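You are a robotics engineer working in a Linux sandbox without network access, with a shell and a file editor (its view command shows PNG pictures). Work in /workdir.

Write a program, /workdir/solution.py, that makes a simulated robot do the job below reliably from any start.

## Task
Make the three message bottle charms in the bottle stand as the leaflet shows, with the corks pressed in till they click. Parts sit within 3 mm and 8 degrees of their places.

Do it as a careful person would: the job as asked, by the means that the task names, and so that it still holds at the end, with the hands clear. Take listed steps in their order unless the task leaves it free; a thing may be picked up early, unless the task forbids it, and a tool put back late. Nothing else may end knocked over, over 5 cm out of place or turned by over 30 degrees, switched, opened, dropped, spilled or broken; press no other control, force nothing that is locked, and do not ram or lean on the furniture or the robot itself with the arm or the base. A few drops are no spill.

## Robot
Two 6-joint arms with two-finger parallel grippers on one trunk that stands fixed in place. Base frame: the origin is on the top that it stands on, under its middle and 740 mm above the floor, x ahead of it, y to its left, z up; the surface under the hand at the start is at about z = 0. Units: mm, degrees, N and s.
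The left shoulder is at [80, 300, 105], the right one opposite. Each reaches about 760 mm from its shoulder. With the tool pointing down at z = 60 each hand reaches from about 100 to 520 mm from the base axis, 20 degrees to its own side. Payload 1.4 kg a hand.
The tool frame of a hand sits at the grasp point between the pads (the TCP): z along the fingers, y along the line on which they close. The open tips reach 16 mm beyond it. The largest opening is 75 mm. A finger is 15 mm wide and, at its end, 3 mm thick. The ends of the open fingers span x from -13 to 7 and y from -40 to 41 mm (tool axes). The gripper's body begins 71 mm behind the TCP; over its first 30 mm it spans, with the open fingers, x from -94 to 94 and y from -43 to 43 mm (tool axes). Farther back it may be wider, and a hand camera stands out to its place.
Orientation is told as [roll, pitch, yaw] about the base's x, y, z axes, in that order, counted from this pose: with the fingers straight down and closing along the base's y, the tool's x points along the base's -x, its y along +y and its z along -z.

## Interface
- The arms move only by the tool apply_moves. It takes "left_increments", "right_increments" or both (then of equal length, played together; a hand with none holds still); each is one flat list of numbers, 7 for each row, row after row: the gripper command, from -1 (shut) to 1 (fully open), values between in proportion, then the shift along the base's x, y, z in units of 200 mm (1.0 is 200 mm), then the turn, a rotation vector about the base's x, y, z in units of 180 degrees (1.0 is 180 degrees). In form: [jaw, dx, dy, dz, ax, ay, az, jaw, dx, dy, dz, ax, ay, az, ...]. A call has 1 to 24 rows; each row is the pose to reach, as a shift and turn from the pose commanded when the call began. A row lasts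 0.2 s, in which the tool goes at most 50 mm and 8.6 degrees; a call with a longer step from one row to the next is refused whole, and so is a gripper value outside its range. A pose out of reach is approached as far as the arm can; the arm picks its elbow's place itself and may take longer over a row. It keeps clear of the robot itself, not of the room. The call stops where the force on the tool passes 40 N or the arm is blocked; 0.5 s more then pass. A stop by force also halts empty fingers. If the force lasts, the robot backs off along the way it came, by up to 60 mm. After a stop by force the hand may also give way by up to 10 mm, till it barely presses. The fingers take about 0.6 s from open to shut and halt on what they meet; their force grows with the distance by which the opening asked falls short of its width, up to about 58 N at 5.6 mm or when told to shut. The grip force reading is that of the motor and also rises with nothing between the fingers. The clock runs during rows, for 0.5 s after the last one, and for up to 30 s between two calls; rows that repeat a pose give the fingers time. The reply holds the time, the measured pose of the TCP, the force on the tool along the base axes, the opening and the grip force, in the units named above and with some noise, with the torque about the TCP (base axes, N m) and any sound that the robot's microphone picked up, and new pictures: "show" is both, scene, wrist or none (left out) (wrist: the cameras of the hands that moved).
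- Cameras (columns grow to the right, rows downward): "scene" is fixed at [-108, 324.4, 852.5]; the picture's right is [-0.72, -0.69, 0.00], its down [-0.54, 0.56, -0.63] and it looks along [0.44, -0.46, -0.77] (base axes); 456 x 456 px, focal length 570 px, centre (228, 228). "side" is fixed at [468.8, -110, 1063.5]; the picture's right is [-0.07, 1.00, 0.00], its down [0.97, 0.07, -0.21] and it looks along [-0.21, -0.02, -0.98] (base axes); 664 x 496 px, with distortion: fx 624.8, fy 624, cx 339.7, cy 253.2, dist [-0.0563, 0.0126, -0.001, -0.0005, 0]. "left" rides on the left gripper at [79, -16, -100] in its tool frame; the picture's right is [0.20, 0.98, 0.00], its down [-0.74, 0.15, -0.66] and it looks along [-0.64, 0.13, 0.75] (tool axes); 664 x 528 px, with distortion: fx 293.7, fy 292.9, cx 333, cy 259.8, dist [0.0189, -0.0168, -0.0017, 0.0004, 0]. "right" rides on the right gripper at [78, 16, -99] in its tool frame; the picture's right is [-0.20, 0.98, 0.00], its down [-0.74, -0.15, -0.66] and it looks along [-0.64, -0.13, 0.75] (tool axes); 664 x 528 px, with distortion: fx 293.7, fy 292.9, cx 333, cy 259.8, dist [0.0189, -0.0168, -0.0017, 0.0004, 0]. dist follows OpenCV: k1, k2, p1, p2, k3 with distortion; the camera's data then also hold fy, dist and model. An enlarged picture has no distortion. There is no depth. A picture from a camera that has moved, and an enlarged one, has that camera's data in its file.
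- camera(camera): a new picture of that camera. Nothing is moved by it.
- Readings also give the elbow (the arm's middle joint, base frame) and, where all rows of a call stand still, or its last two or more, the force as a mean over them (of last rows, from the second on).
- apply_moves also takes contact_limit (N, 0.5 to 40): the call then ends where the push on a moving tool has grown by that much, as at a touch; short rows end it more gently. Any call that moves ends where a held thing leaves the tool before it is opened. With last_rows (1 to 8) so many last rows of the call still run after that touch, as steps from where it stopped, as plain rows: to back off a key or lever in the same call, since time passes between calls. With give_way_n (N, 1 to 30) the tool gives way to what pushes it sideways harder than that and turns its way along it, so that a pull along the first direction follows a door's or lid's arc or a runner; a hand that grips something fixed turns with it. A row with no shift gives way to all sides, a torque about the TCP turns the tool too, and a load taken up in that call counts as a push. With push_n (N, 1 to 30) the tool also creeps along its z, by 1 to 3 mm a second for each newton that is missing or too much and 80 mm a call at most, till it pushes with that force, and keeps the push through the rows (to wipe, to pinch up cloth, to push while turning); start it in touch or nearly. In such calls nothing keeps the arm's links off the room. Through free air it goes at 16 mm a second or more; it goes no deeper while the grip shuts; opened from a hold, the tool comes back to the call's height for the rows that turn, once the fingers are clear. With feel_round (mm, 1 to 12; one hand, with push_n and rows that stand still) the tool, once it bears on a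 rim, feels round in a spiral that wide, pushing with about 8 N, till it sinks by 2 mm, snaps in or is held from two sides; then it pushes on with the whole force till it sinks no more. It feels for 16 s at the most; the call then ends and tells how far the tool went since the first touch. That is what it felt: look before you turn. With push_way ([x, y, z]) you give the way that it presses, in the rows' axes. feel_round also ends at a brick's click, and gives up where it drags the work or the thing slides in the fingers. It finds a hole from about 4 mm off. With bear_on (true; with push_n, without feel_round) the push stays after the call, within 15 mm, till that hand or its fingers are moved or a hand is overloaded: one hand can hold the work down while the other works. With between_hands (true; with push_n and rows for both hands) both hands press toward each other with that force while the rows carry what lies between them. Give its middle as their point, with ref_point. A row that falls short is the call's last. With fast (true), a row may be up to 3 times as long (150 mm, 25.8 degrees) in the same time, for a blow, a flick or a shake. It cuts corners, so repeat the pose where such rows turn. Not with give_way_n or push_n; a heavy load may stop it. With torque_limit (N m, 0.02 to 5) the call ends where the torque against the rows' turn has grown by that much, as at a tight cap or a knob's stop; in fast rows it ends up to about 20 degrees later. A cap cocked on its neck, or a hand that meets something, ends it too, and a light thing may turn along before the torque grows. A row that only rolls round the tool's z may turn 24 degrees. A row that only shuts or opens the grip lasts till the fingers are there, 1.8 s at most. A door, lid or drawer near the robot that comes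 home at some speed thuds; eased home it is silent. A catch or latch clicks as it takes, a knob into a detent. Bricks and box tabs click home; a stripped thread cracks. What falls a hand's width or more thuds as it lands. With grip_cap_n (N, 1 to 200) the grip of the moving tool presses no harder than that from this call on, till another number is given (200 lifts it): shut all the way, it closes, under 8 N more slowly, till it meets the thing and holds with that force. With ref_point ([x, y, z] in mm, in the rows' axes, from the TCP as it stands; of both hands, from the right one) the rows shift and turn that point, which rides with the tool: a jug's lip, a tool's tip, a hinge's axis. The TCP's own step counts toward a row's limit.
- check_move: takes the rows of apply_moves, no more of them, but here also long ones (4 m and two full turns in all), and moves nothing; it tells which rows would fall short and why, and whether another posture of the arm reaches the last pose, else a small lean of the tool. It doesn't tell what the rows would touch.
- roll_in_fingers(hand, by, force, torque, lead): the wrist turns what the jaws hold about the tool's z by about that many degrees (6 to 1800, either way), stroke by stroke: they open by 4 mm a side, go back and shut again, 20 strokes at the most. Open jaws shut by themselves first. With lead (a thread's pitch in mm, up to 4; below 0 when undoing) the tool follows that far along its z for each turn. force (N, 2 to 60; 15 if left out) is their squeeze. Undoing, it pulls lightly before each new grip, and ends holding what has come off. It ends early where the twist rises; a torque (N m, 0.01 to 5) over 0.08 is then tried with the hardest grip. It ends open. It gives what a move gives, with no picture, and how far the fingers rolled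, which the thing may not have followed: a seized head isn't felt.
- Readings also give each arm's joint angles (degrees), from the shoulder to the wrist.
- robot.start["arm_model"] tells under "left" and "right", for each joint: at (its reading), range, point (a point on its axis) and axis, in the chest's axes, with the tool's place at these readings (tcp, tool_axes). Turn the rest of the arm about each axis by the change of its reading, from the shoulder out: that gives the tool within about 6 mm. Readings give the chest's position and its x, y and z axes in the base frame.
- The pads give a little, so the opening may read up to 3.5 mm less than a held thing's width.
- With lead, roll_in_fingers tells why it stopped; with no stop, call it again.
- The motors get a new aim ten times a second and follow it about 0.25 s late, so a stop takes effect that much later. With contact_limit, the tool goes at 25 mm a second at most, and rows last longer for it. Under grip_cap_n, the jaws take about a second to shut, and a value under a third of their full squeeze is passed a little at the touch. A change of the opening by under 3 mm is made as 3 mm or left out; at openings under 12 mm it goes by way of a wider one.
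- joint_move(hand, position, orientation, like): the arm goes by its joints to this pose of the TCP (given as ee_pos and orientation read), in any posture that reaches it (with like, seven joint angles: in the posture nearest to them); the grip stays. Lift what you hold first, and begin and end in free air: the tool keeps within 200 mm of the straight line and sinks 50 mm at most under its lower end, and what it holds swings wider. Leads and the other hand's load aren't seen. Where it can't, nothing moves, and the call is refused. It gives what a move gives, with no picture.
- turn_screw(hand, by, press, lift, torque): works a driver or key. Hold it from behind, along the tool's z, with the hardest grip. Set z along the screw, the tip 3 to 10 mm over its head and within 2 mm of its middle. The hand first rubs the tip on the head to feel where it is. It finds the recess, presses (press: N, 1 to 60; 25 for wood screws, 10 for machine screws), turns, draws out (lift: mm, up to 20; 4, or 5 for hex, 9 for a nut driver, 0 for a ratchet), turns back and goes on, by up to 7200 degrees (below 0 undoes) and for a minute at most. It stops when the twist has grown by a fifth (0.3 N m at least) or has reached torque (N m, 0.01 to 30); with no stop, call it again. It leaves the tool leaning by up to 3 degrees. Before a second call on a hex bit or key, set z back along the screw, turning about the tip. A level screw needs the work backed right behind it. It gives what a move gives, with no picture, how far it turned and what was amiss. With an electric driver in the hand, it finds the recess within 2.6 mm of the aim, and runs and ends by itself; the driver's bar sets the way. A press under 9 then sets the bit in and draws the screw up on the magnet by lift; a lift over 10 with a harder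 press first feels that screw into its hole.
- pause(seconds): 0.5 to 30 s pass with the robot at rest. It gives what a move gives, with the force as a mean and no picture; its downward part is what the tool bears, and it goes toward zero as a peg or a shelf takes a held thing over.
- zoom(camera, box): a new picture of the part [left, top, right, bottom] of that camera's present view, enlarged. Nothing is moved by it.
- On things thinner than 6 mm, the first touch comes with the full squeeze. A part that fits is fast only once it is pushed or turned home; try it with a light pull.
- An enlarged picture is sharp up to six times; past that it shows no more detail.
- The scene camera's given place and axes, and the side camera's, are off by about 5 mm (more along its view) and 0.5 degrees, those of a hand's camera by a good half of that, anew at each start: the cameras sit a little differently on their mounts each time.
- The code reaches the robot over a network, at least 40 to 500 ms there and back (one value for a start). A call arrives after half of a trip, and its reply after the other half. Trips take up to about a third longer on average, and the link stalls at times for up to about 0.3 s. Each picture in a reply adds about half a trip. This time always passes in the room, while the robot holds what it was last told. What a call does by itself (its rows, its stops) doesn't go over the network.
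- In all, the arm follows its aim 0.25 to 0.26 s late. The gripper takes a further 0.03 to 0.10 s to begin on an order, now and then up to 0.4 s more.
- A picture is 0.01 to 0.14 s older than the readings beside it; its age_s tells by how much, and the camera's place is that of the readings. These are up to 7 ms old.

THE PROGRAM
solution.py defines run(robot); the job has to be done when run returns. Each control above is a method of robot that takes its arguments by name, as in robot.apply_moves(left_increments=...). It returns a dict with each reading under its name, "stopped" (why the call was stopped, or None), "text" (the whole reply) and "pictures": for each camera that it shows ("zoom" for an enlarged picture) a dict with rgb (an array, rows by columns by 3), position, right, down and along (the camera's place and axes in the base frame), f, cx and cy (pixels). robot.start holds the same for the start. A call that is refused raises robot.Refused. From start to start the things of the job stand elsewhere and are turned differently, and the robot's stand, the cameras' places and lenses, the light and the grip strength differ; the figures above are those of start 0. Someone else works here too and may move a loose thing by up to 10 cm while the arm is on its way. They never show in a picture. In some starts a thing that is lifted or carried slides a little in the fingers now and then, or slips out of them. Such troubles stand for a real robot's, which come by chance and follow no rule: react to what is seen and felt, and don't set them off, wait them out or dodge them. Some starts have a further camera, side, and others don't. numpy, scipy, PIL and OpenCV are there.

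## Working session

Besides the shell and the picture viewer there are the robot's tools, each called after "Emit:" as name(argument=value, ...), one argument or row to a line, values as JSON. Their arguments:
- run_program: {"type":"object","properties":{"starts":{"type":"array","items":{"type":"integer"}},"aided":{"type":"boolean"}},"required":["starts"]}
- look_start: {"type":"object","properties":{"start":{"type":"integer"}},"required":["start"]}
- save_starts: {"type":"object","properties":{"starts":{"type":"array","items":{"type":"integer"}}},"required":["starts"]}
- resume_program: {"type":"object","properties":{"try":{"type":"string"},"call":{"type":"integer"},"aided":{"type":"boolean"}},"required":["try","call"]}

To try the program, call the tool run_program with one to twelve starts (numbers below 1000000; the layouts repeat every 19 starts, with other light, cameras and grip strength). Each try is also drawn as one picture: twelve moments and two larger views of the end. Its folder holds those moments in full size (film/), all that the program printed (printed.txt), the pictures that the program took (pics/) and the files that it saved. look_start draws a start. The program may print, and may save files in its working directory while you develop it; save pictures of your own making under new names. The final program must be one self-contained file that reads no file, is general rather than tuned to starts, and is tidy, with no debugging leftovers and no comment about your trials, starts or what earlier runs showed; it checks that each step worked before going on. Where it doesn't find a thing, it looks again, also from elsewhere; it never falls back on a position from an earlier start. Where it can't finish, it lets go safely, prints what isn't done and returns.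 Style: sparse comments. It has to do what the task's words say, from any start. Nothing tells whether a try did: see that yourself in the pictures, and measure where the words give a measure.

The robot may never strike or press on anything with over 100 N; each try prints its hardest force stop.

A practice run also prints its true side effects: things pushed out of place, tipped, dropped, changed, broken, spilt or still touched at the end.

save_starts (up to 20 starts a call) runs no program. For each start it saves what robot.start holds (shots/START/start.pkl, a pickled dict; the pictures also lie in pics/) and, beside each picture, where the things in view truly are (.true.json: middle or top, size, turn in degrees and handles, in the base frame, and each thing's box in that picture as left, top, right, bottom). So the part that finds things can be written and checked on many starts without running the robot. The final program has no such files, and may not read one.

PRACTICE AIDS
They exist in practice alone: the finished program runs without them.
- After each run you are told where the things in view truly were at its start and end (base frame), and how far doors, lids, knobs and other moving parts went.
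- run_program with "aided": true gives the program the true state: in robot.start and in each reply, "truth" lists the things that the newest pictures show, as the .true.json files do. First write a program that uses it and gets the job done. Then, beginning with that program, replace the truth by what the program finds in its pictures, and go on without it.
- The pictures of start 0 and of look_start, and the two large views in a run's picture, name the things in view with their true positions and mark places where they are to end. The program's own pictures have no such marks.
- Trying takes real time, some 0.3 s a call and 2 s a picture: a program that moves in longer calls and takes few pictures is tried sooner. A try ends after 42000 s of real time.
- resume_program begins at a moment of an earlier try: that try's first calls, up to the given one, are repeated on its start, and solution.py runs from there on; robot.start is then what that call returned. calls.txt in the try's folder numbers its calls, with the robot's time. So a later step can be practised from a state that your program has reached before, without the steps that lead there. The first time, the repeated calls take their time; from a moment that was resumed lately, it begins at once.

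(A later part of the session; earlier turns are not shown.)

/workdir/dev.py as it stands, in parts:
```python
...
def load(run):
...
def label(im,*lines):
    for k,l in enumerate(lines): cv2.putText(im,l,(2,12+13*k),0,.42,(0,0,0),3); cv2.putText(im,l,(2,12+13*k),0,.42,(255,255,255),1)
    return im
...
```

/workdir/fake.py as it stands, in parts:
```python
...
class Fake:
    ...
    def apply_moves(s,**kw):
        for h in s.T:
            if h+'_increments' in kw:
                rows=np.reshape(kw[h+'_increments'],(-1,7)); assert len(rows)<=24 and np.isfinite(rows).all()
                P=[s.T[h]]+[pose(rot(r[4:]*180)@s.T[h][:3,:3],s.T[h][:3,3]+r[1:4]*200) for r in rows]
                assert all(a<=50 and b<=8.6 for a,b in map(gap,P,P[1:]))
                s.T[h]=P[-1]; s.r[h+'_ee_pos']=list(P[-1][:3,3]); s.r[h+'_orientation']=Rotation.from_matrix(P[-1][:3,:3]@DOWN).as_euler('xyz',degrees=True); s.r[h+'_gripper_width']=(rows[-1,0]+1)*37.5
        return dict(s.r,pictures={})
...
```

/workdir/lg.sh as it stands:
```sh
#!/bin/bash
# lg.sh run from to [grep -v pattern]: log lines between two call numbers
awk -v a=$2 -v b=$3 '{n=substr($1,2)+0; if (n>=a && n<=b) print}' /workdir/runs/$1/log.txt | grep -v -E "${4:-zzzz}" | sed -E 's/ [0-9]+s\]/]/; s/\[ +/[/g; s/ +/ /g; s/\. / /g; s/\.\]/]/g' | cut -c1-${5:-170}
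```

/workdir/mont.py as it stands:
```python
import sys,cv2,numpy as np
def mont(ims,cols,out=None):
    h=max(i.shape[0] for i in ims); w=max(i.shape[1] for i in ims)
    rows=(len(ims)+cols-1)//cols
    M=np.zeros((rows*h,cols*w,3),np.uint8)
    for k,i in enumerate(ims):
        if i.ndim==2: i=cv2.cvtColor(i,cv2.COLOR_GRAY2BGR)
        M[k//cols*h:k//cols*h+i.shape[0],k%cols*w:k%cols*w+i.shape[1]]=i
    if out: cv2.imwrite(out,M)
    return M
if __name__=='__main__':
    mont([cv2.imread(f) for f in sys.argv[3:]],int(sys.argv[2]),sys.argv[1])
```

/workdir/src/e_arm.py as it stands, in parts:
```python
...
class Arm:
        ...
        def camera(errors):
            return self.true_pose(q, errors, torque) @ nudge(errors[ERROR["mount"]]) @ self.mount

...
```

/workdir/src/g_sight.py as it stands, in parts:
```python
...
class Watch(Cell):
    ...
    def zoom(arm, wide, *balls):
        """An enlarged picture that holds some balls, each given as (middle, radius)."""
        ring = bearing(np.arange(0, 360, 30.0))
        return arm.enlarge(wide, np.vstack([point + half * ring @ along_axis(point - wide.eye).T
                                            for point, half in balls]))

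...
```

View /workdir/runs/038_start203/film.png

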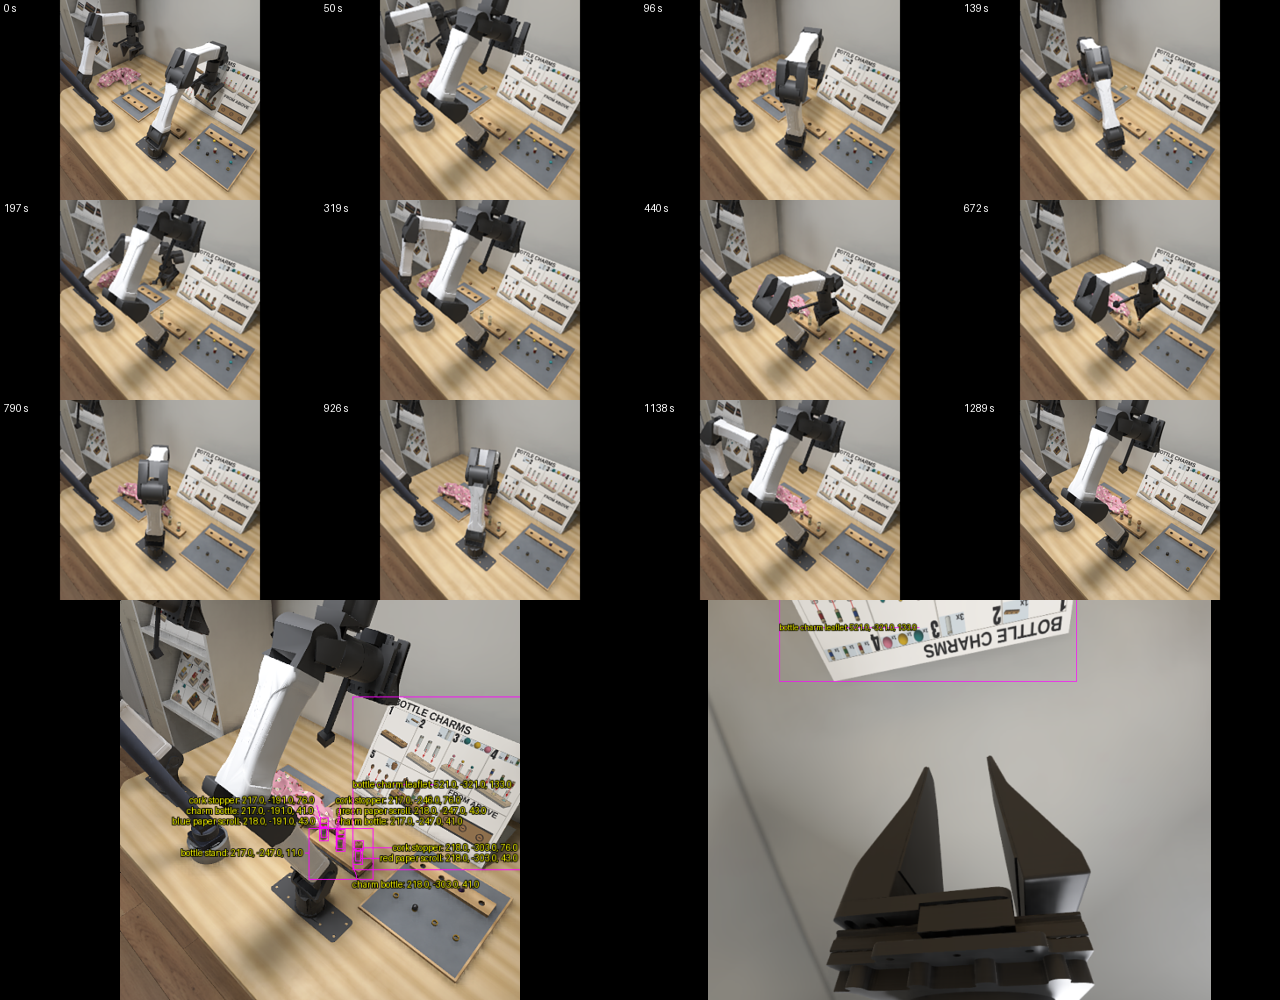

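```bash
cd /workdir; grep -n -E "PLAN|LIFT|TROUBLE|BEGIN" runs/038_start203/log.txt | cut -c1-190 | head -40; echo; grep -E "PLAN bottle|LIFT" runs/038_start184/log.txt runs/038_start222/log.txt | cut -c1-220; sed -n '/^class Cloth/,$p' src/c_room.py src/d_parts.py | head -120
```

```text
53:[61 221s] BEGIN install bottle 0 clock 120.7
57:[64 228s] PLAN bottle [260. 121.  38.] [ 0. -0.  1.] right home cost 7 at [ 6.5  0.  25.9] lean 20 open 33.5 fab 55 0s
85:[94 277s] BEGIN install bottle 1 clock 171.8
89:[97 289s] PLAN bottle [418. -12.  10.] [ 1.   -0.01  0.  ] left relay cost 96 at [18.4  0.   8.9] lean 104 open 33.5 fab 166 5s
110:[120 331s] PLAN bottle [ 305. -185.   10.] [-0.91 -0.42 -0.  ] right up cost 60 at [ 4.2  0.  10. ] lean -48 open 33.5 fab 338 4s
130:[142 364s] PLAN bottle [205. -19.  47.] [-0.  0.  1.] right home cost 2 at [ 3.3 -0.  26.7] lean 10 open 33.5 fab 205 0s
155:[168 403s] BEGIN install bottle 2 clock 294.4
167:[182 451s] PLAN bottle [381. 183.  10.] [-0.03  1.    0.01] left relay cost 162 at [22.  0. 12.] lean -90 open 33.5 fab 10 13s
181:[196 487s] LIFT alone
192:[207 572s] PLAN bottle [ 303. -183.   10.] [-0.9  -0.43  0.  ] right up cost 64 at [ 5.4  0.  11.2] lean -52 open 33.5 fab 332 7s
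212:[229 669s] PLAN bottle [329. -15.  49.] [0. 0. 1.] right home cost 2 at [ 3.3 -0.  26.7] lean 10 open 33.5 fab 167 0s
242:[260 720s] BEGIN install pearl 0 clock 447.7
246:[263 725s] PLAN pink pearl [ 222. -369.    7.] [0. 0. 1.] right home cost 19 at [ 0.   0.  13.5] lean 0 open 27.0 fab 541 2s
274:[289 757s] BEGIN install pearl 1 clock 486.6
278:[292 765s] PLAN yellow pearl [ 288. -460.   15.] [0. 0. 1.] right home cost 27 at [-3.  0. 13.] lean 10 open 27.0 fab 602 4s
306:[318 795s] BEGIN install pearl 2 clock 527.2
310:[321 800s] PLAN teal pearl [ 240. -570.   15.] [0. 0. 1.] right home cost 14 at [ 0.   0.  13.5] lean -0 open 27.0 fab 701 2s
338:[347 830s] BEGIN install scroll 0 clock 566.5
342:[350 835s] PLAN blue scroll [ 271. -565.   23.] [ 0. -0.  1.] right home cost 2 at [ 1.7  0.  17.8] lean 10 open 26 fab 711 0s
370:[376 869s] BEGIN install scroll 1 clock 608.0
374:[379 875s] PLAN green scroll [ 225. -415.   23.] [-0.  0.  1.] right home cost 3 at [ 1.7  0.  17.8] lean 10 open 26 fab 571 1s
402:[405 906s] BEGIN install scroll 2 clock 648.1
406:[408 910s] PLAN red scroll [ 237. -494.   23.] [-0. -0.  1.] right home cost 3 at [ 1.7 -0.  17.8] lean 10 open 26 fab 642 0s
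438:[438 942s] BEGIN install cork 0 clock 690.0
442:[441 954s] PLAN cork [465. -56.  10.] [ 0.16 -0.99  0.  ] right relay cost 66 at [ 0.  0. 12.] lean -90 open 33.5 fab 163 6s
463:[464 1000s] PLAN cork [ 325. -159.   10.] [-0.3  -0.95 -0.  ] right up cost 52 at [ 3.  0. 13.] lean -44 open 33.5 fab 315 3s
483:[485 1083s] PLAN cork [312. -22.  34.] [ 0. -0.  1.] right home cost 13 at [ 0.   0.  13.5] lean 0 open 33.5 fab 147 0s
527:[522 1158s] BEGIN install cork 1 clock 820.8
544:[541 1190s] PLAN cork [400.  87.  10.] [ 0.19  0.98 -0.  ] left relay cost 117 at [ 3. -0. 13.] lean 90 open 33.5 fab 53 4s
568:[567 1251s] PLAN cork [ 329. -161.   10.] [-0.94 -0.33 -0.  ] right relay cost 59 at [-0.  0. 12.] lean -90 open 33.5 fab 292 4s
588:[589 1308s] PLAN cork [ 305. -163.   10.] [-0.87 -0.5   0.  ] right up cost 52 at [ 3.  0. 13.] lean -44 open 33.5 fab 323 3s
611:[616 1382s] PLAN cork [320. -18.  30.] [ 0.83  0.55 -0.06] left up cost 59 at [-3. -0. 13.] lean 52 open 33.5 fab 116 1s
615:[621 1390s] TROUBLE install cork 1 the cork does not show where it was
616:[621 1390s] BEGIN install cork 2 clock 986.3
621:[625 1398s] PLAN cork [193. 114.  18.] [ 0.59 -0.81 -0.  ] right up cost 54 at [ 2.  0. 12.] lean -40 open 27.5 fab 114 2s
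625:[630 1406s] TROUBLE install cork 2 the cork does not show where it was
626:[630 1406s] BEGIN install cork 1 clock 1003.8
632:[634 1413s] PLAN cork [317. -20.  34.] [ 0. -0.  1.] right home cost 14 at [-0.   0.  13.5] lean 0 open 33.5 fab 291 0s
675:[667 1479s] BEGIN install cork 2 clock 1054.9
719:[723 1574s] PLAN cork [193. 114.  18.] [ 0.59 -0.81 -0.  ] right relay cost 60 at [ 2.  0. 12.] lean -76 open 33.5 fab 99 9s

runs/038_start184/log.txt:[59 228s] PLAN bottle [259. 122.  38.] [0. 0. 1.] right home cost 7 at [ 6.5  0.  25.9] lean 20 open 33.5 fab 56 2s
runs/038_start184/log.txt:[90 284s] PLAN bottle [417. -11.  10.] [ 1.   -0.01 -0.  ] left relay cost 94 at [18.4  0.   8.9] lean 104 open 33.5 fab 165 6s
runs/038_start184/log.txt:[113 330s] PLAN bottle [ 300. -178.   10.] [-0.9  -0.43 -0.  ] right up cost 62 at [ 4.2  0.  10. ] lean -48 open 33.5 fab 334 6s
runs/038_start184/log.txt:[135 365s] PLAN bottle [314. -18.  49.] [-0.  0.  1.] right home cost 2 at [ 3.3  0.  26.7] lean 10 open 33.5 fab 176 0s
runs/038_start184/log.txt:[167 434s] PLAN bottle [379. 181.  10.] [0.01 1.   0.01] left relay cost 156 at [22.  0. 12.] lean -90 open 33.5 fab 11 12s
runs/038_start184/log.txt:[180 467s] LIFT alone
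runs/038_start184/log.txt:[191 495s] PLAN bottle [ 304. -186.   10.] [-0.9  -0.44  0.  ] right up cost 64 at [ 5.4  0.  11.2] lean -52 open 33.5 fab 341 8s
runs/038_start184/log.txt:[213 533s] PLAN bottle [327. -16.  49.] [-0.  0.  1.] right home cost 2 at [ 3.3  0.  26.7] lean 10 open 33.5 fab 175 1s
runs/038_start222/log.txt:[61 219s] PLAN bottle [260. 122.  38.] [0. 0. 1.] right home cost 7 at [ 6.5  0.  25.9] lean 20 open 33.5 fab 56 0s
runs/038_start222/log.txt:[91 274s] PLAN bottle [418. -11.  10.] [ 1.   -0.01 -0.  ] left relay cost 93 at [18.4 -0.   8.9] lean 104 open 33.5 fab 164 7s
runs/038_start222/log.txt:[115 316s] PLAN bottle [ 305. -185.   10.] [-0.9  -0.44 -0.  ] right home cost 56 at [4.1 0.  9.8] lean -44 open 33.5 fab 340 3s
runs/038_start222/log.txt:[148 381s] PLAN bottle [380. 181.  10.] [0.01 1.   0.01] left relay cost 153 at [22.  0. 12.] lean -90 open 33.5 fab 11 9s
runs/038_start222/log.txt:[161 421s] LIFT CAUGHT
runs/038_start222/log.txt:[172 468s] PLAN bottle [407. 164.  10.] [0.71 0.71 0.  ] left relay cost 133 at [ 7.1 -0.   8.2] lean 118 open 27.5 fab 11 15s
runs/038_start222/log.txt:[184 492s] LIFT alone
runs/038_start222/log.txt:[195 512s] PLAN bottle [ 304. -184.   10.] [ 0.5  -0.86 -0.  ] right up cost 53 at [12.8 -0.  23.6] lean 56 open 33.5 fab 322 2s
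runs/038_start222/log.txt:[217 547s] PLAN bottle [ 304. -208.   29.] [0. 0. 1.] right home cost 1 at [-0.  0. 27.] lean -0 open 33.5 fab 305 1s
class Cloth:
    """The space that the fabric may fill: what no picture has shown to be free of it."""
    LOW, STEP, SIZE = np.array([100.0, -750.0, 3.0]), 6.0, (100, 210, 13)

    def __init__(self):
        self.cells = self.LOW + self.STEP * grid(*map(np.arange, self.SIZE))
        self.pro, self.con, self.field = np.zeros(len(self.cells)), np.zeros(len(self.cells)), None

    def carve(self, view):
        uv = view.pixels(self.cells)
        k = np.flatnonzero(view.sees(uv) & (unit(self.cells - view.eye)[:, 2] < -0.45))
        j, i = np.round(uv[k]).astype(int).T
        inside = cv2.dilate(cloth_mask(view), np.ones((3, 3)))[i, j]
        self.pro[k] += inside
        self.con[k] += 1 - inside
        self.field = None

    def extend(self, point):
        """Notes that some of the fabric was let go of over a point."""
        k = (norm((self.cells - point)[:, :2]) < 14) & (self.cells[:, 2] < 16)
        self.pro[k], self.con[k], self.field = 12, 0, None

    def distance(self, pts):
        if self.field is None:
            filled = np.cumprod((self.pro > 4 * self.con).reshape(self.SIZE), axis=2) > 0
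            self.field = np.full(self.SIZE, 99.0)
            if filled.any():
                self.field = self.STEP * (ndimage.distance_transform_edt(~filled)
                                          - ndimage.distance_transform_edt(filled))
                self.field -= np.sign(self.field) * self.STEP / 2
        at = (pts - self.LOW) / self.STEP
        above = np.maximum(at[:, 2] - self.SIZE[2] + 1, 0) * self.STEP
        return ndimage.map_coordinates(self.field, at.T, order=1, mode="nearest") + above


def bars(glass, cloth):
    """For each pixel of a picture from above, how well a lying bottle fits there, and its direction."""
    span, size = np.arange(-36, 37.0, 2), glass.shape[::-1]
    around, yaws, scores = np.dstack([*np.meshgrid(span, span), np.zeros((37, 37))]), np.arange(0, 180, 7.5), []
    glass, maybe = (cv2.resize(image.astype(np.float32), None, fx=0.5, fy=0.5, interpolation=cv2.INTER_AREA)
                    for image in (glass, glass + 0.25 * cloth))
    for yaw in yaws:
        x, y, _ = np.abs(np.moveaxis(around @ turn(EZ, yaw), -1, 0))
        bar, beside = (x < 25) & (y < 7), (x < 36) & (y < 15) & ((x > 28) | (y > 10))
        scores.append(cv2.filter2D(maybe, -1, np.float32(bar / bar.sum()))
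                      - cv2.filter2D(glass, -1, np.float32(beside / beside.sum())))
    return (cv2.resize(np.max(scores, axis=0), size),
            cv2.resize(yaws[np.argmax(scores, axis=0)], size, interpolation=cv2.INTER_NEAREST))


def spot(view, looks, middle, half):
    """Places round a point of a wide picture that may show a part: (strength, look, point, direction of its length)."""
    low = np.maximum(middle[:2] - half, (90, -860))
    high = np.maximum(np.minimum(middle[:2] + half, (720, 420)), low + 80)
    rgb, valid, pts = view.from_above(low, high, 1.0, 15.0)
    valid &= (norm(pts - view.eye) < 540) & (unit(pts - view.eye)[..., 2] < -0.52)
    shade = {bright: shades(rgb, view.gains, name) for bright, name in ((True, "pink"), (False, None))}
    cloth = sample(cv2.dilate(cloth_mask(view), np.ones((5, 5))), view.pixels(pts)) > 0
    found = []
    for look in looks:
        own = (likeness(shade[look in CHROMA], look) * (valid & ~cloth)).astype(np.float32)
        if look == "bottle":
            best, yaws = bars(own, cloth)
            found += [(best[i, j], look, pts[i, j], bearing(yaws[i, j])) for i, j in summits(best * valid, 0.3, 17)]
        else:
            blob = cv2.GaussianBlur(own, (0, 0), 3.5) - 0.5 * cv2.GaussianBlur(own, (0, 0), 12)
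            found += [(blob[i, j], look, pts[i, j], None)
                      for i, j in summits(blob, 0.45 if look == "cork" else 0.22, 17)]
    if "bottle" in looks:
        rgb, valid, pts = view.from_above(low, high, 1.0, 62.0)
        light = np.log(rgb[..., 2] + 4)

        def at(offset):
            return cv2.warpAffine(light, np.c_[np.eye(2), -offset[:2]], light.shape[::-1],
                                  borderMode=cv2.BORDER_REPLICATE)

        ring = sum(np.clip(at(9.3 * d) - np.maximum(at(6.3 * d), at(12.3 * d)), -0.1, 0.2)
                   for d in bearing(np.arange(0, 360, 22.5))) / 3.2
        ring *= valid & (norm(pts - view.eye) < 500) & (unit(pts - view.eye)[..., 2] < -0.6)
        found += [(ring[i, j] + 0.2, "bottle", pts[i, j], EZ) for i, j in summits(ring, 0.35, 17)]
    return sorted(found, key=lambda item: -item[0])
```

```bash
cd /workdir; ./lg.sh 038_start203 178 208 "zzz" 150; sed -n '/^def cloth_mask/,/^class Cloth/p' src/d_parts.py; ls runs/038_start203/pics | grep png | awk -F_ '$1>=180 && $1<=208' | tr '\n' ' '
```

```text
[178] NOT f43 bottle [220 328.9 31 ] [-0.02 0 1 ] q0.49 c0.35 m0.046 k1.0 
[179] seen f44 bottle [380.9 182.3 8.6] [-0.01 1 0.04] q0.76 c0.75 m0.016 k0.9 
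[179] seated [380 181.9 9.9] 
[181] look v78 left [-19 18 -2 78 -11 -98] [] inno [0.66 0.16]
[182] seen f45 bottle [381 183.3 8.3] [-0.05 1 0.08] q0.66 c0.71 m0.015 k0.9 
[182] seated [380.9 182.7 10 ] 
[182] PLAN bottle [381 183 10] [-0.03 1 0.01] left relay cost 162 at [22 0 12] lean -90 open 33.5 fab 10 13s
[183] jaw 33.5 {} 33.0 0.1
[186] look v80 left [-30 20 4 62 -1 54] ['bo'] inno [0.58 0.13]
[187] follow f46 bottle [380.1 181.5 10.1] [0.01 1 0.02] 
[187] seated [380.2 181.3 9.8] 
[188] NOT f47 cork [301.9 93.3 22.8] [-0.97 -0.26 -0.01] q0.23 c0.36 m0.008 k-0.4 
[189] NOT f48 cork [318.3 91.7 20.9] [-0.98 -0.19 0.06] q0.16 c0.42 m0.008 k-1.0 
[190] line left left [-0.18 0.66 -1.25] 0.55 F [1.8 0.3 -0.2] w 33.0
[191] line left left [1.3 -1.14 3.1 ] 0.24 F [0.5 -0.1 0.5] w 33.0
[192] line left left [-0.27 -0.42 0.16] 0.28 F [0.3 -0.5 1.1] w 33.0
[193] line left left [-0.33 -0.77 0.01] 0.22 F [0 0 0.9] w 33.0
[194] jaw 0 {'grip_cap_n': 35} 18.7 35.2
[195] command off [1.2 -0.8 3.9]
[196] look v84 left [-33 15 13 55 -4 54] ['bo'] inno [0.84 0.04]
[196] LIFT alone
[198] look v85 left [-56 54 -50 72 2 -85] ['bo'] inno [0.58 0.05]
[199] gauge f49 bottle [300.1 -175.7 52.6] [-0.9 -0.43 -0.01] q0.64 at [23.8 -0.6 11.5] ax [1 -0 0.01] 
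[200] line left left [-0.12 -1.01 3.1 ] 0.24 F [-0.6 -0.3 0.8] w 18.7
[201] line left left [-0.08 0.12 -1.34] 0.25 F [0.7 -1 0.7] w 18.7
[202] line left left [0.05 0.42 0.81] 0.21 F [0.1 -0.4 0.3] w 18.7
[203] line left left [0.64 -0.15 1.47] 0.23 F [-1.2 1.4 0.5] w 18.7
[204] jaw 27.5 {} 27.5 0.1
[206] look v87 left [-56 55 -51 73 3 -85] ['bo'] inno [1.22 0.09]
[207] follow f50 bottle [303.1 -183.4 10.5] [-0.9 -0.43 0.01] 
[207] seated [303.3 -183.4 9.9] 
[207] PLAN bottle [303 -183 10] [-0.9 -0.43 0 ] right up cost 64 at [5.4 0 11.2] lean -52 open 33.5 fab 332 7s
def cloth_mask(view):
    """Where the floral fabric is in a wide picture."""
    pink = (likeness(shades(view.rgb, view.gains, "pink"), "pink") > 0.5).astype(np.uint8) * view.free
    count, labels, stats, _ = cv2.connectedComponentsWithStats(pink)
    per_pixel = (view.eye[2] / view.f) ** 2
    mask = np.isin(labels, [k for k in range(1, count) if stats[k, 4] * per_pixel > 700]).astype(np.uint8)
    return cv2.morphologyEx(mask, cv2.MORPH_CLOSE, cv2.getStructuringElement(cv2.MORPH_ELLIPSE, (13, 13)))


def cloth_moved(before, after, point):
    """Whether the fabric's outline round a point differs between two pictures from about the same place."""
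    span = np.arange(-90, 91, 1.5)
    pts, seen, masks = (point * (1, 1, 0) + grid(span, span, [12])).reshape(len(span), -1, 3), True, []
    for view in (before, after):
        masks.append(sample(ndimage.binary_fill_holes(cloth_mask(view)).astype(np.uint8), view.pixels(pts)))
        seen = seen & view.sees(view.pixels(pts))
    change = ((masks[0] != masks[1]) & seen).astype(np.uint8)
    return cv2.morphologyEx(change, cv2.MORPH_OPEN, np.ones((6, 6))).sum() * 1.5 ** 2 > 350


class Cloth:
185_right.png 186_zoom.png 190_right.png 191_zoom.png 199_right.png 200_zoom.png 204_left.png 205_zoom.png 207_left.png 208_zoom.png 
```

```bash
cd /workdir; cat vs.py; cat dev.py | head -40; python3 vs.py 038_start203 80 84 85 87 2>&1 | tail -3
```

```text
# vs.py run cols scale view... -> v/a.png
from dev import *
V=load(sys.argv[1]); ims=[]
for k in map(int,sys.argv[4:]):
    im=cv2.imread(V[k]['file']); s=float(sys.argv[3])*664/im.shape[1]
    ims.append(label(cv2.resize(im,None,fx=s,fy=s,interpolation=cv2.INTER_AREA),f"v{k} n{V[k]['n']} {V[k]['hand']}"))
mont(ims,int(sys.argv[2]),'v/a.png')
# loads the library part of the program and a run's saved views
import pickle,glob,json,os,sys,time
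import numpy as np,cv2
from mont import mont
for f in sorted(glob.glob('/workdir/src/[a-w]_*.py')): exec(compile(open(f).read(),f,'exec'))
np.set_printoptions(precision=2,suppress=True,linewidth=200)
def load(run):
    V=pickle.load(open(f'/workdir/runs/{run}/views.pkl','rb'))
    files=[f for f in sorted(glob.glob(f'/workdir/runs/{run}/pics/*.png')) if not os.path.basename(f).startswith('000')]
    if not glob.glob(f'/workdir/runs/{run}/pics/000*'): files=files[1:]
    for k,d in enumerate(V):
        d['file']=files[d.get('k',k)]
    if 'gains' not in V[0]:
        for hand in ('left','right'):
            g=tint(V,hand)
            for d in V:
                if d['hand']==hand: d['gains']=g
    return V
def tint(V,hand):
    out=[]
    for d in V:
        if d['hand']==hand and d['tag']=='wide' and len(out)<1000:
            v=view_of(d)
            for n,P in d['places'].items():
                if n!='stand':
                    uv=v.pixels(move(P,grid(np.arange(-100,100,10),[-110,-90,0,10,110],[8]))); c=sample(v.rgb,uv)[v.sees(uv)]
                    out+=list(c[:,1:2]/c)
    return np.median(out,0)
def draw(v,part,T,size=200,half=None):
    half=half or part.reach+6
    p=Patch(v,T[:3,3],half,size/2/half); im=bgr(p); im=np.clip(im*(130/max(np.median(im),40)),0,255).astype(np.uint8)
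    own,uv,n,w=part_edges(p,T,part.kind)
    for a in uv: cv2.circle(im,tuple(np.round(a*8).astype(int).tolist()),5,(0,0,255),-1,cv2.LINE_AA,3)
    return im[:size,:size].copy()
def label(im,*lines):
    for k,l in enumerate(lines): cv2.putText(im,l,(2,12+13*k),0,.42,(0,0,0),3); cv2.putText(im,l,(2,12+13*k),0,.42,(255,255,255),1)
    return im
def view_of(d):
    rgb=cv2.imread(d['file'])[...,::-1]
    v=View(dict(d['pic'],rgb=rgb)); v.T=d['T']; v.gains=np.float32(d.get('gains',(1,1,1)))
                     ~~~~~~~~~~^^^^^^^^^^^^^^^^^^^^^^^^^^^^^^^^^^^^^^^^^^^^^^^^
cv2.error: OpenCV(4.12.0) /io/opencv/modules/core/src/alloc.cpp:73: error: (-4:Insufficient memory) Failed to allocate 7421331456 bytes in function 'OutOfMemoryError'
```

```bash
cd /workdir; python3 vs.py 038_start203 2 1 80 84 85 87 2>&1 | tail -3
```

```text
(no output)
```

View /workdir/v/a.png

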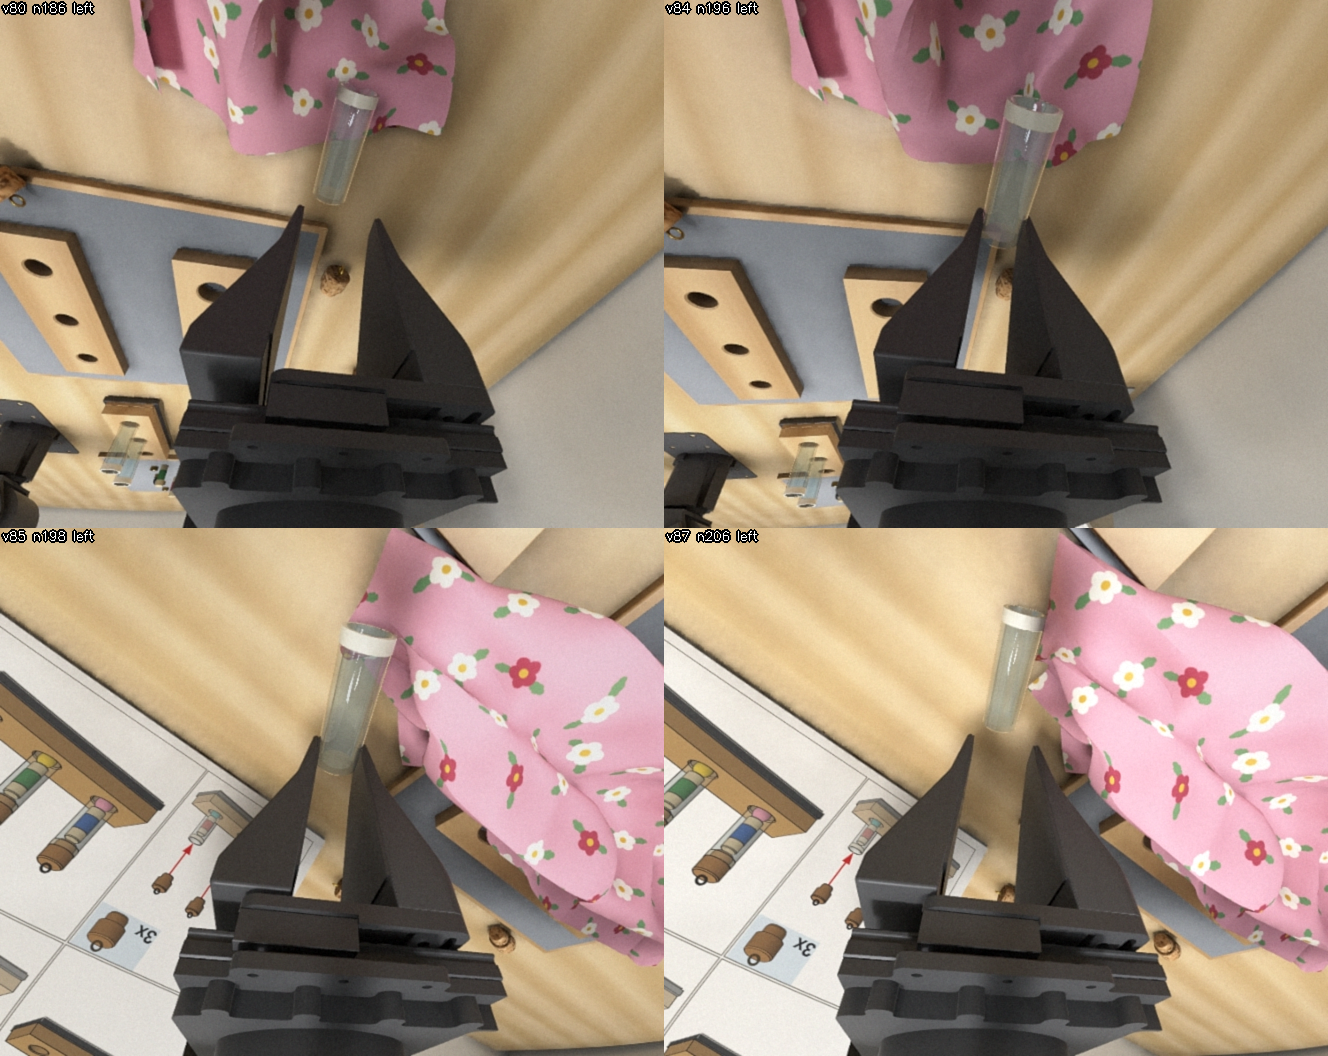

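```bash
cd /workdir; for r in 038_start184 038_start222 031_start89; do echo $r; grep -B16 -A6 "LIFT" runs/$r/log.txt | grep -E "look|LIFT|jaw 0" | cut -c1-90; done; ls runs/031_start89/pics | wc -l
```

```text
038_start184
[170 442s] look v73 left [-30.  24.  -0.  67.   1.  58.] ['bo'] inno [0.4  0.21]
[178 461s]   jaw 0 {'grip_cap_n': 35} 19.1 34.7
[180 467s] look v77 left [-30.  25.  -2.  68.   1.  58.] ['bo'] inno [0.82 0.17]
[180 467s] LIFT alone
[182 474s] look v78 left [-56.  55. -53.  74.   3. -85.] ['bo'] inno [1.63 0.07]
038_start222
[151 389s] look v66 left [-30.  21.   3.  64.  -0.  57.] ['bo'] inno [0.53 0.11]
[159 410s]   jaw 0 {'grip_cap_n': 35} 19.0 34.1
[161 421s] look v70 left [-30.  22.   3.  64.  -0.  57.] ['bo'] inno [0.68 0.12]
[161 421s] LIFT CAUGHT
[163 431s] look v71 left [-32.  18.   8.  63.   0. 100.] ['bo'] inno [0.94 0.24]
[171 453s] look v73 left [-31.  18.   8.  63.   1. 100.] ['bo'] inno [0.89 0.12]
[176 479s] look v75 left [-27.  16.   9.  54. -27. -73.] [] inno [0.43 0.09]
[182 488s]   jaw 0 {'grip_cap_n': 35} 19.0 33.9
[184 492s] look v77 left [-27.  17.  10.  53. -26. -74.] [] inno [0.31 0.11]
[184 492s] LIFT alone
[186 499s] look v78 left [-64.  47. -38.  50.  -2.  -8.] ['sc', 'st'] inno [0.9  0.09]
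031_start89
[162 281s] look v63 left [-22.  20.  -5.  78.  11.  96.] ['bo'] inno [1.16 0.15]
[166 300s] look v65 left [-24.  16.   8.  58.  13.  62.] ['bo'] inno [0.57 0.12]
[174 314s]   jaw 0 {'grip_cap_n': 35} 19.0 33.7
[176 324s] look v69 left [-24.  16.   9.  59.  13.  63.] ['bo'] inno [0.59 0.11]
[176 324s] LIFT CAUGHT
[178 335s] look v70 left [-25.  22.  -1.  72.  13. 107.] ['bo'] inno [1.23 0.23]
[191 392s] look v74 left [-21.  32. -14.  72. -16. -69.] [] inno [0.27 0.07]
[200 405s]   jaw 0 {'grip_cap_n': 35} 19.0 33.0
[202 413s] look v78 left [-21.  32. -13.  72. -16. -68.] [] inno [0.34 0.12]
[202 413s] LIFT alone
[205 425s] look v79 left [-60.  52. -49.  71.  17.  94.] ['bo', 'sc'] inno [0.84 0.18]
[836 1298s] look v276 right [42. 23. -2. 43.  2. 85.] ['bo'] inno [0.6  0.16]
[840 1313s] look v278 right [ 55.  46. -35.  62.  32.  63.] ['bo'] inno [0.76 0.15]
[846 1326s]   jaw 0 {'grip_cap_n': 25} 26.2 21.8
[848 1330s] look v280 right [ 55.  46. -33.  60.  33.  63.] ['bo'] inno [0.96 0.08]
[848 1330s] LIFT alone
[850 1337s] look v281 right [ 39.   5.  24.  61.   0. -79.] ['bo', 'st'] inno [1.01 0.16]
630
```

```bash
cd /workdir; cat > t61.py <<'E'
from dev import *
ims=[]
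for run,ks in (('038_start184',(73,77,None,None)),('038_start222',(66,70,71,73)),('038_start222',(75,77,None,None)),('031_start89',(65,69,70,72))):
    V=load(run)
    for k in ks:
        if k is None: continue
        im=cv2.imread(V[k]['file'])
        if V[k]['tag']!='wide': im=cv2.imread(V[k-1]['file'])
        ims.append(label(im[0:290,180:520].copy(),f'{run[4:]} v{k}'))
mont(ims,4,'v/a.png')
E
python3 t61.py
```

```text
(no output)
```

View /workdir/v/a.png

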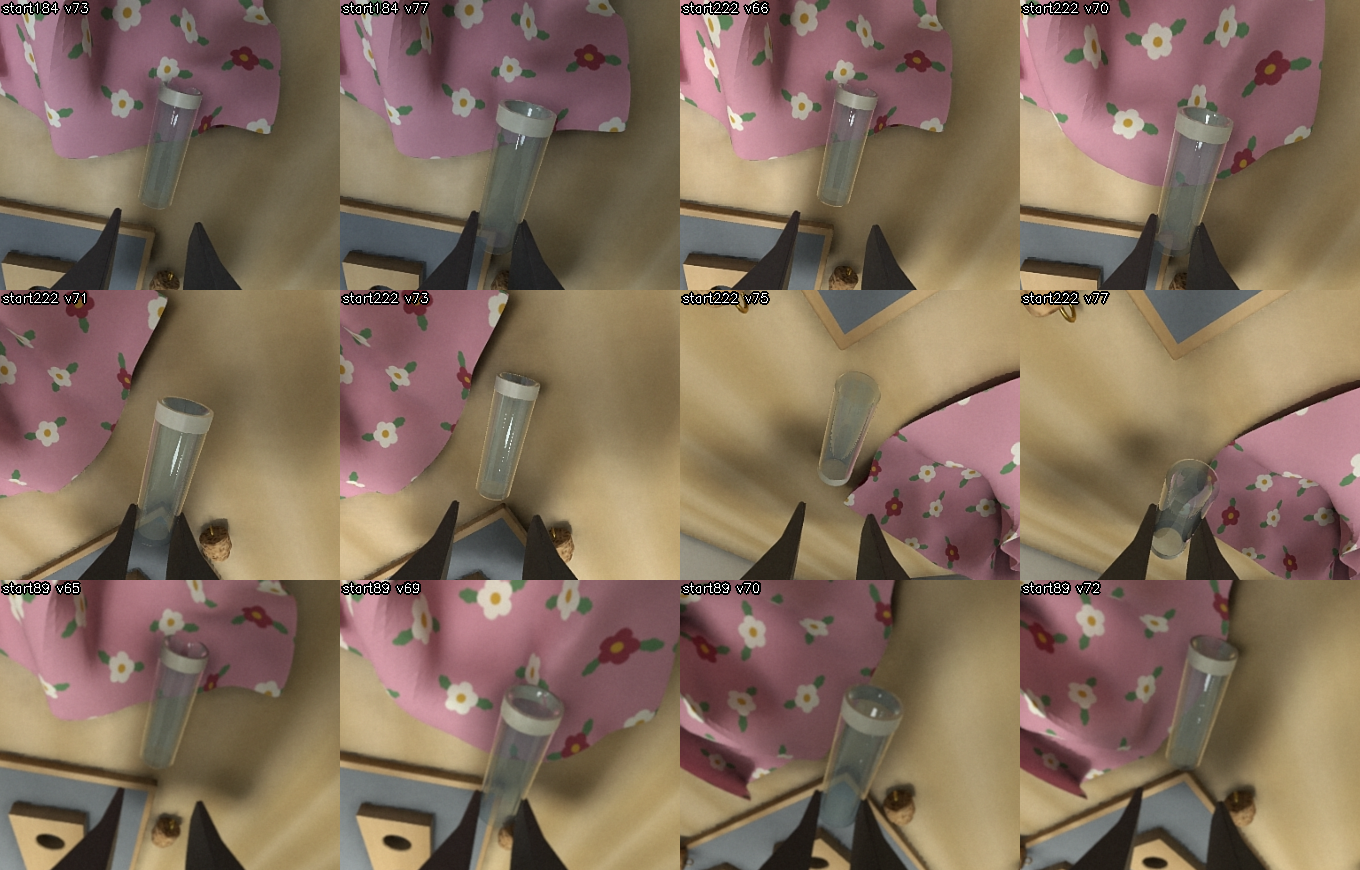

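```bash
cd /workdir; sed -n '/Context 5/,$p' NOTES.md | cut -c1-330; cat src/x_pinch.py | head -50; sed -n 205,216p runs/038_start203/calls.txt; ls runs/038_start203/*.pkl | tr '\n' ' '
```

```text
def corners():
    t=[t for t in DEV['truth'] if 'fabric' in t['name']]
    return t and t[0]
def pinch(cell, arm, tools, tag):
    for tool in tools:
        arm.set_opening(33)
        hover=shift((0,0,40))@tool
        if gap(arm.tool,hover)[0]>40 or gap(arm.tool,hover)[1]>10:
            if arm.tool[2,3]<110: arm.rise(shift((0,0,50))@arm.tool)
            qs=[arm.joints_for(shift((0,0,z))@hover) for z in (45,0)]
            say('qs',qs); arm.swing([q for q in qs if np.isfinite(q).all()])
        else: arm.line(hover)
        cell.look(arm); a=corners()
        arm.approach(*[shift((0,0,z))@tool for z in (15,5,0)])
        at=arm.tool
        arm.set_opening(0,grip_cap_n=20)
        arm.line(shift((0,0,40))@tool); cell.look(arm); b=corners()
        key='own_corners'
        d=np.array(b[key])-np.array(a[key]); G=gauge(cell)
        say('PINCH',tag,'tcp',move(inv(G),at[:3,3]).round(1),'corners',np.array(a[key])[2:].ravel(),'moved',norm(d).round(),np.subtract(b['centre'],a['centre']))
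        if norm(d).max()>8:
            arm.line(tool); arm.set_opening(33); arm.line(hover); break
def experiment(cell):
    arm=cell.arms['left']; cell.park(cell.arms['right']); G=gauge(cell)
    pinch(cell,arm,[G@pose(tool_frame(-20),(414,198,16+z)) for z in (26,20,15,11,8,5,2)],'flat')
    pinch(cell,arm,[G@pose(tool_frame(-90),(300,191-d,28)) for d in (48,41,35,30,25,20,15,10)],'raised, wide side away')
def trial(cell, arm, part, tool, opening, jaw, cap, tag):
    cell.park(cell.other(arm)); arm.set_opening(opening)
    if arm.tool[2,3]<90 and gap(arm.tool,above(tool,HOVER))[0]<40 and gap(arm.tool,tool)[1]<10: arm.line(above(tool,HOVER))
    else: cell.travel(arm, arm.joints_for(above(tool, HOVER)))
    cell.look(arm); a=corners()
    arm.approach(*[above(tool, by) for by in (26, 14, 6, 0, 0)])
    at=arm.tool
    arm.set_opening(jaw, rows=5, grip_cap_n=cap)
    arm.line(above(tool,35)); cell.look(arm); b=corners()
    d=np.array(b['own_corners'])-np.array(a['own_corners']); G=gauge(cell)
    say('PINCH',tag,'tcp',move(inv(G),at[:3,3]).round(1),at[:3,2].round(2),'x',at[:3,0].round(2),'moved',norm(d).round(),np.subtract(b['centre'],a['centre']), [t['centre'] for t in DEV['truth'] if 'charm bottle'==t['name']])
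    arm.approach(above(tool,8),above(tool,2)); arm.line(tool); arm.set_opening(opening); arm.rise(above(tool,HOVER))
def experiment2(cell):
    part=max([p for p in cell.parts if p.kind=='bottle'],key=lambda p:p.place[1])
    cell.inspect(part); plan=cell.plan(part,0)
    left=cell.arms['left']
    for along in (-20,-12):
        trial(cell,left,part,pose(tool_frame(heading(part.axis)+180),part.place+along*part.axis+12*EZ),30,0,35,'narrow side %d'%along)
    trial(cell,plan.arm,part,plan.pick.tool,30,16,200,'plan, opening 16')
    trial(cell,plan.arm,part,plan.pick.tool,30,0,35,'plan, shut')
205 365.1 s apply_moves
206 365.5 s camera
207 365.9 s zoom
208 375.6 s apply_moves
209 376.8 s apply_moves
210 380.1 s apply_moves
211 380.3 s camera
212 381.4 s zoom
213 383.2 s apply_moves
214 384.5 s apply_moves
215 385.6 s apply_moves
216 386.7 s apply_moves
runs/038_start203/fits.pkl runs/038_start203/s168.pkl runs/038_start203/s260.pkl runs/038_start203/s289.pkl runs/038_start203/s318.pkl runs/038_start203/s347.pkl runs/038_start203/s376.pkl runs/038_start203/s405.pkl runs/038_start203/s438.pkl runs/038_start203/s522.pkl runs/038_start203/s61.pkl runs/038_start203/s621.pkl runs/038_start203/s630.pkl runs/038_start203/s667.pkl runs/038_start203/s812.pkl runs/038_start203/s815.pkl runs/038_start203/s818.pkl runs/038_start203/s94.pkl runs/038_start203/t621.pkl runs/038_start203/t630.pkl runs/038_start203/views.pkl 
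```

```bash
cd /workdir; cat > solution.py <<'E'
import numpy as np, cv2
def run(robot):
    ims=[]
    def shots():
        r=robot.camera(camera='scene')['pictures']['scene']
        p=np.array(last['left_ee_pos'])-(0,0,25)-np.array(r['position'])
        u=r['cx']+r['f']*p@r['right']/(p@r['along']); v=r['cy']+r['f']*p@r['down']/(p@r['along'])
        z=robot.zoom(camera='scene',box=[int(u-40),int(v-40),int(u+40),int(v+40)])['pictures']['zoom']['rgb']
        w=robot.zoom(camera='left',box=[220,60,460,260])['pictures']['zoom']['rgb']
        ims.append(np.vstack([cv2.resize(z,(456,456)),cv2.resize(w,(456,380))])[...,::-1])
    last=robot.start
    shots()
    last=robot.apply_moves(left_increments=np.ravel([[-1,0,0,z/200,0,0,0] for z in (10,20,30,40,50,50)]).tolist()); shots()
    last=robot.apply_moves(left_increments=np.ravel([[-1,0,-z/200,0,0,0,0] for z in (10,20,30,40,50,50)]).tolist()); shots()
    cv2.imwrite('exp.png',np.hstack(ims))
E
```

```text
(no output)
```

Emit:
resume_program(
  try="038_start203",
  call=195,
)

```text
start 203: the program ran to its end; ended at 356 s after 11 calls; force stops 0; side effects: vial is still touched; picture: runs/039_start203/film.png
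truly, at the start (base frame, mm): charm bottle middle [420.0, -13.0, 10.0], turned 89.0 degrees; pink glass pearl middle [223.0, -369.0, 7.0], turned -2.0 degrees; blue paper scroll middle [271.0, -566.0, 23.0], turned 58.0 degrees; charm bottle middle [382.0, 181.0, 10.0], turned 179.0 degrees; yellow glass pearl middle [288.0, -461.0, 15.0], turned 153.0 degrees; green paper scroll middle [225.0, -415.0, 23.0], turned 165.0 degrees; charm bottle middle [262.0, 120.0, 37.0], turned -113.0 degrees; teal glass pearl middle [240.0, -571.0, 15.0], turned -61.0 degrees; red paper scroll middle [237.0, -494.0, 23.0], turned -18.0 degrees; cork stopper middle [402.0, 86.0, 10.0], turned -101.0 degrees; cork stopper middle [466.0, -57.0, 10.0], turned 8.0 degrees; cork stopper middle [209.0, 125.0, 18.0], turned 39.0 degrees; bottle charm leaflet middle [521.0, -321.0, 133.0], turned -91.0 degrees; floral fabric middle [288.0, 280.0, 22.0], its own corners [[220.0, 370.0, 5.0], [161.0, 274.0, 0.0], [300.0, 191.0, 24.0], [410.0, 196.0, 1.0]], 23% lying open; bottle stand middle [217.0, -247.0, 11.0], turned -90.0 degrees; purple paper scroll middle [317.0, -527.0, 23.0], turned -90.0 degrees
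truly, at the end (base frame, mm): charm bottle middle [217.0, -247.0, 41.0], turned -179.0 degrees; pink glass pearl middle [223.0, -369.0, 7.0], turned -2.0 degrees; blue paper scroll middle [271.0, -566.0, 23.0], turned 58.0 degrees; charm bottle middle [376.0, 132.0, 100.0], turned 179.0 degrees; yellow glass pearl middle [288.0, -461.0, 15.0], turned 153.0 degrees; green paper scroll middle [225.0, -415.0, 23.0], turned 165.0 degrees; charm bottle middle [217.0, -191.0, 41.0], turned -172.0 degrees; teal glass pearl middle [240.0, -571.0, 15.0], turned -61.0 degrees; red paper scroll middle [237.0, -494.0, 23.0], turned -18.0 degrees; cork stopper middle [402.0, 86.0, 10.0], turned -101.0 degrees; cork stopper middle [466.0, -57.0, 10.0], turned 8.0 degrees; cork stopper middle [209.0, 125.0, 18.0], turned 39.0 degrees; bottle board middle [257.0, 8.0, 10.0], turned -90.0 degrees; floral fabric middle [290.0, 276.0, 23.0], its own corners [[221.0, 371.0, 6.0], [161.0, 274.0, 0.0], [328.0, 170.0, 31.0], [399.0, 186.0, 1.0]], 22% lying open; bottle stand middle [217.0, -247.0, 11.0], turned -90.0 degrees; bottle charm leaflet middle [521.0, -321.0, 133.0], turned -91.0 degrees
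```

View /workdir/runs/039_start203/exp.png

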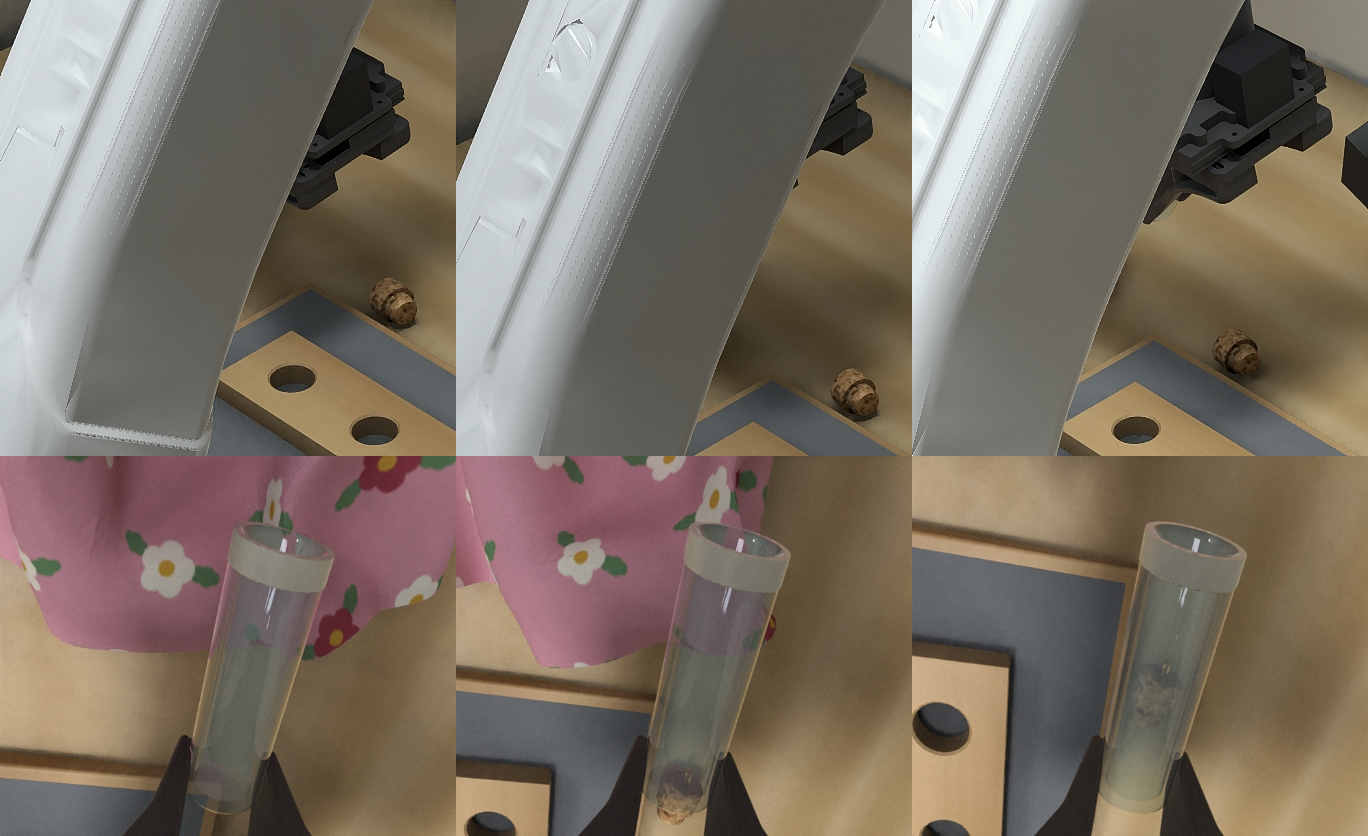

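```bash
cd /workdir; cat > solution.py <<'E'
import numpy as np, cv2
def run(robot):
    ims=[]
    def shots():
        r=robot.camera(camera='left')
        ims.append(r['pictures']['left']['rgb'][0:290,180:520,::-1])
        print([t['own_corners'][2:] for t in r.get('truth',[]) if 'fabric' in t['name']] if isinstance(r.get('truth'),list) else '')
    shots()
    robot.apply_moves(left_increments=np.ravel([[-1,0,-y/200,z/200,0,0,0] for y,z in ((3,4),(10,6),(20,6),(30,6),(30,6))]).tolist()); shots()
    robot.apply_moves(left_increments=np.ravel([[-1,0,0,z/200,0,0,0] for z in (10,20,30,36,36)]).tolist()); shots()
    robot.apply_moves(left_increments=np.ravel([[-1,0,z/200,0,0,0,0] for z in (10,20,30,30)]).tolist()); shots()
    cv2.imwrite('exp.png',np.hstack(ims))
E
```

```text
(no output)
```

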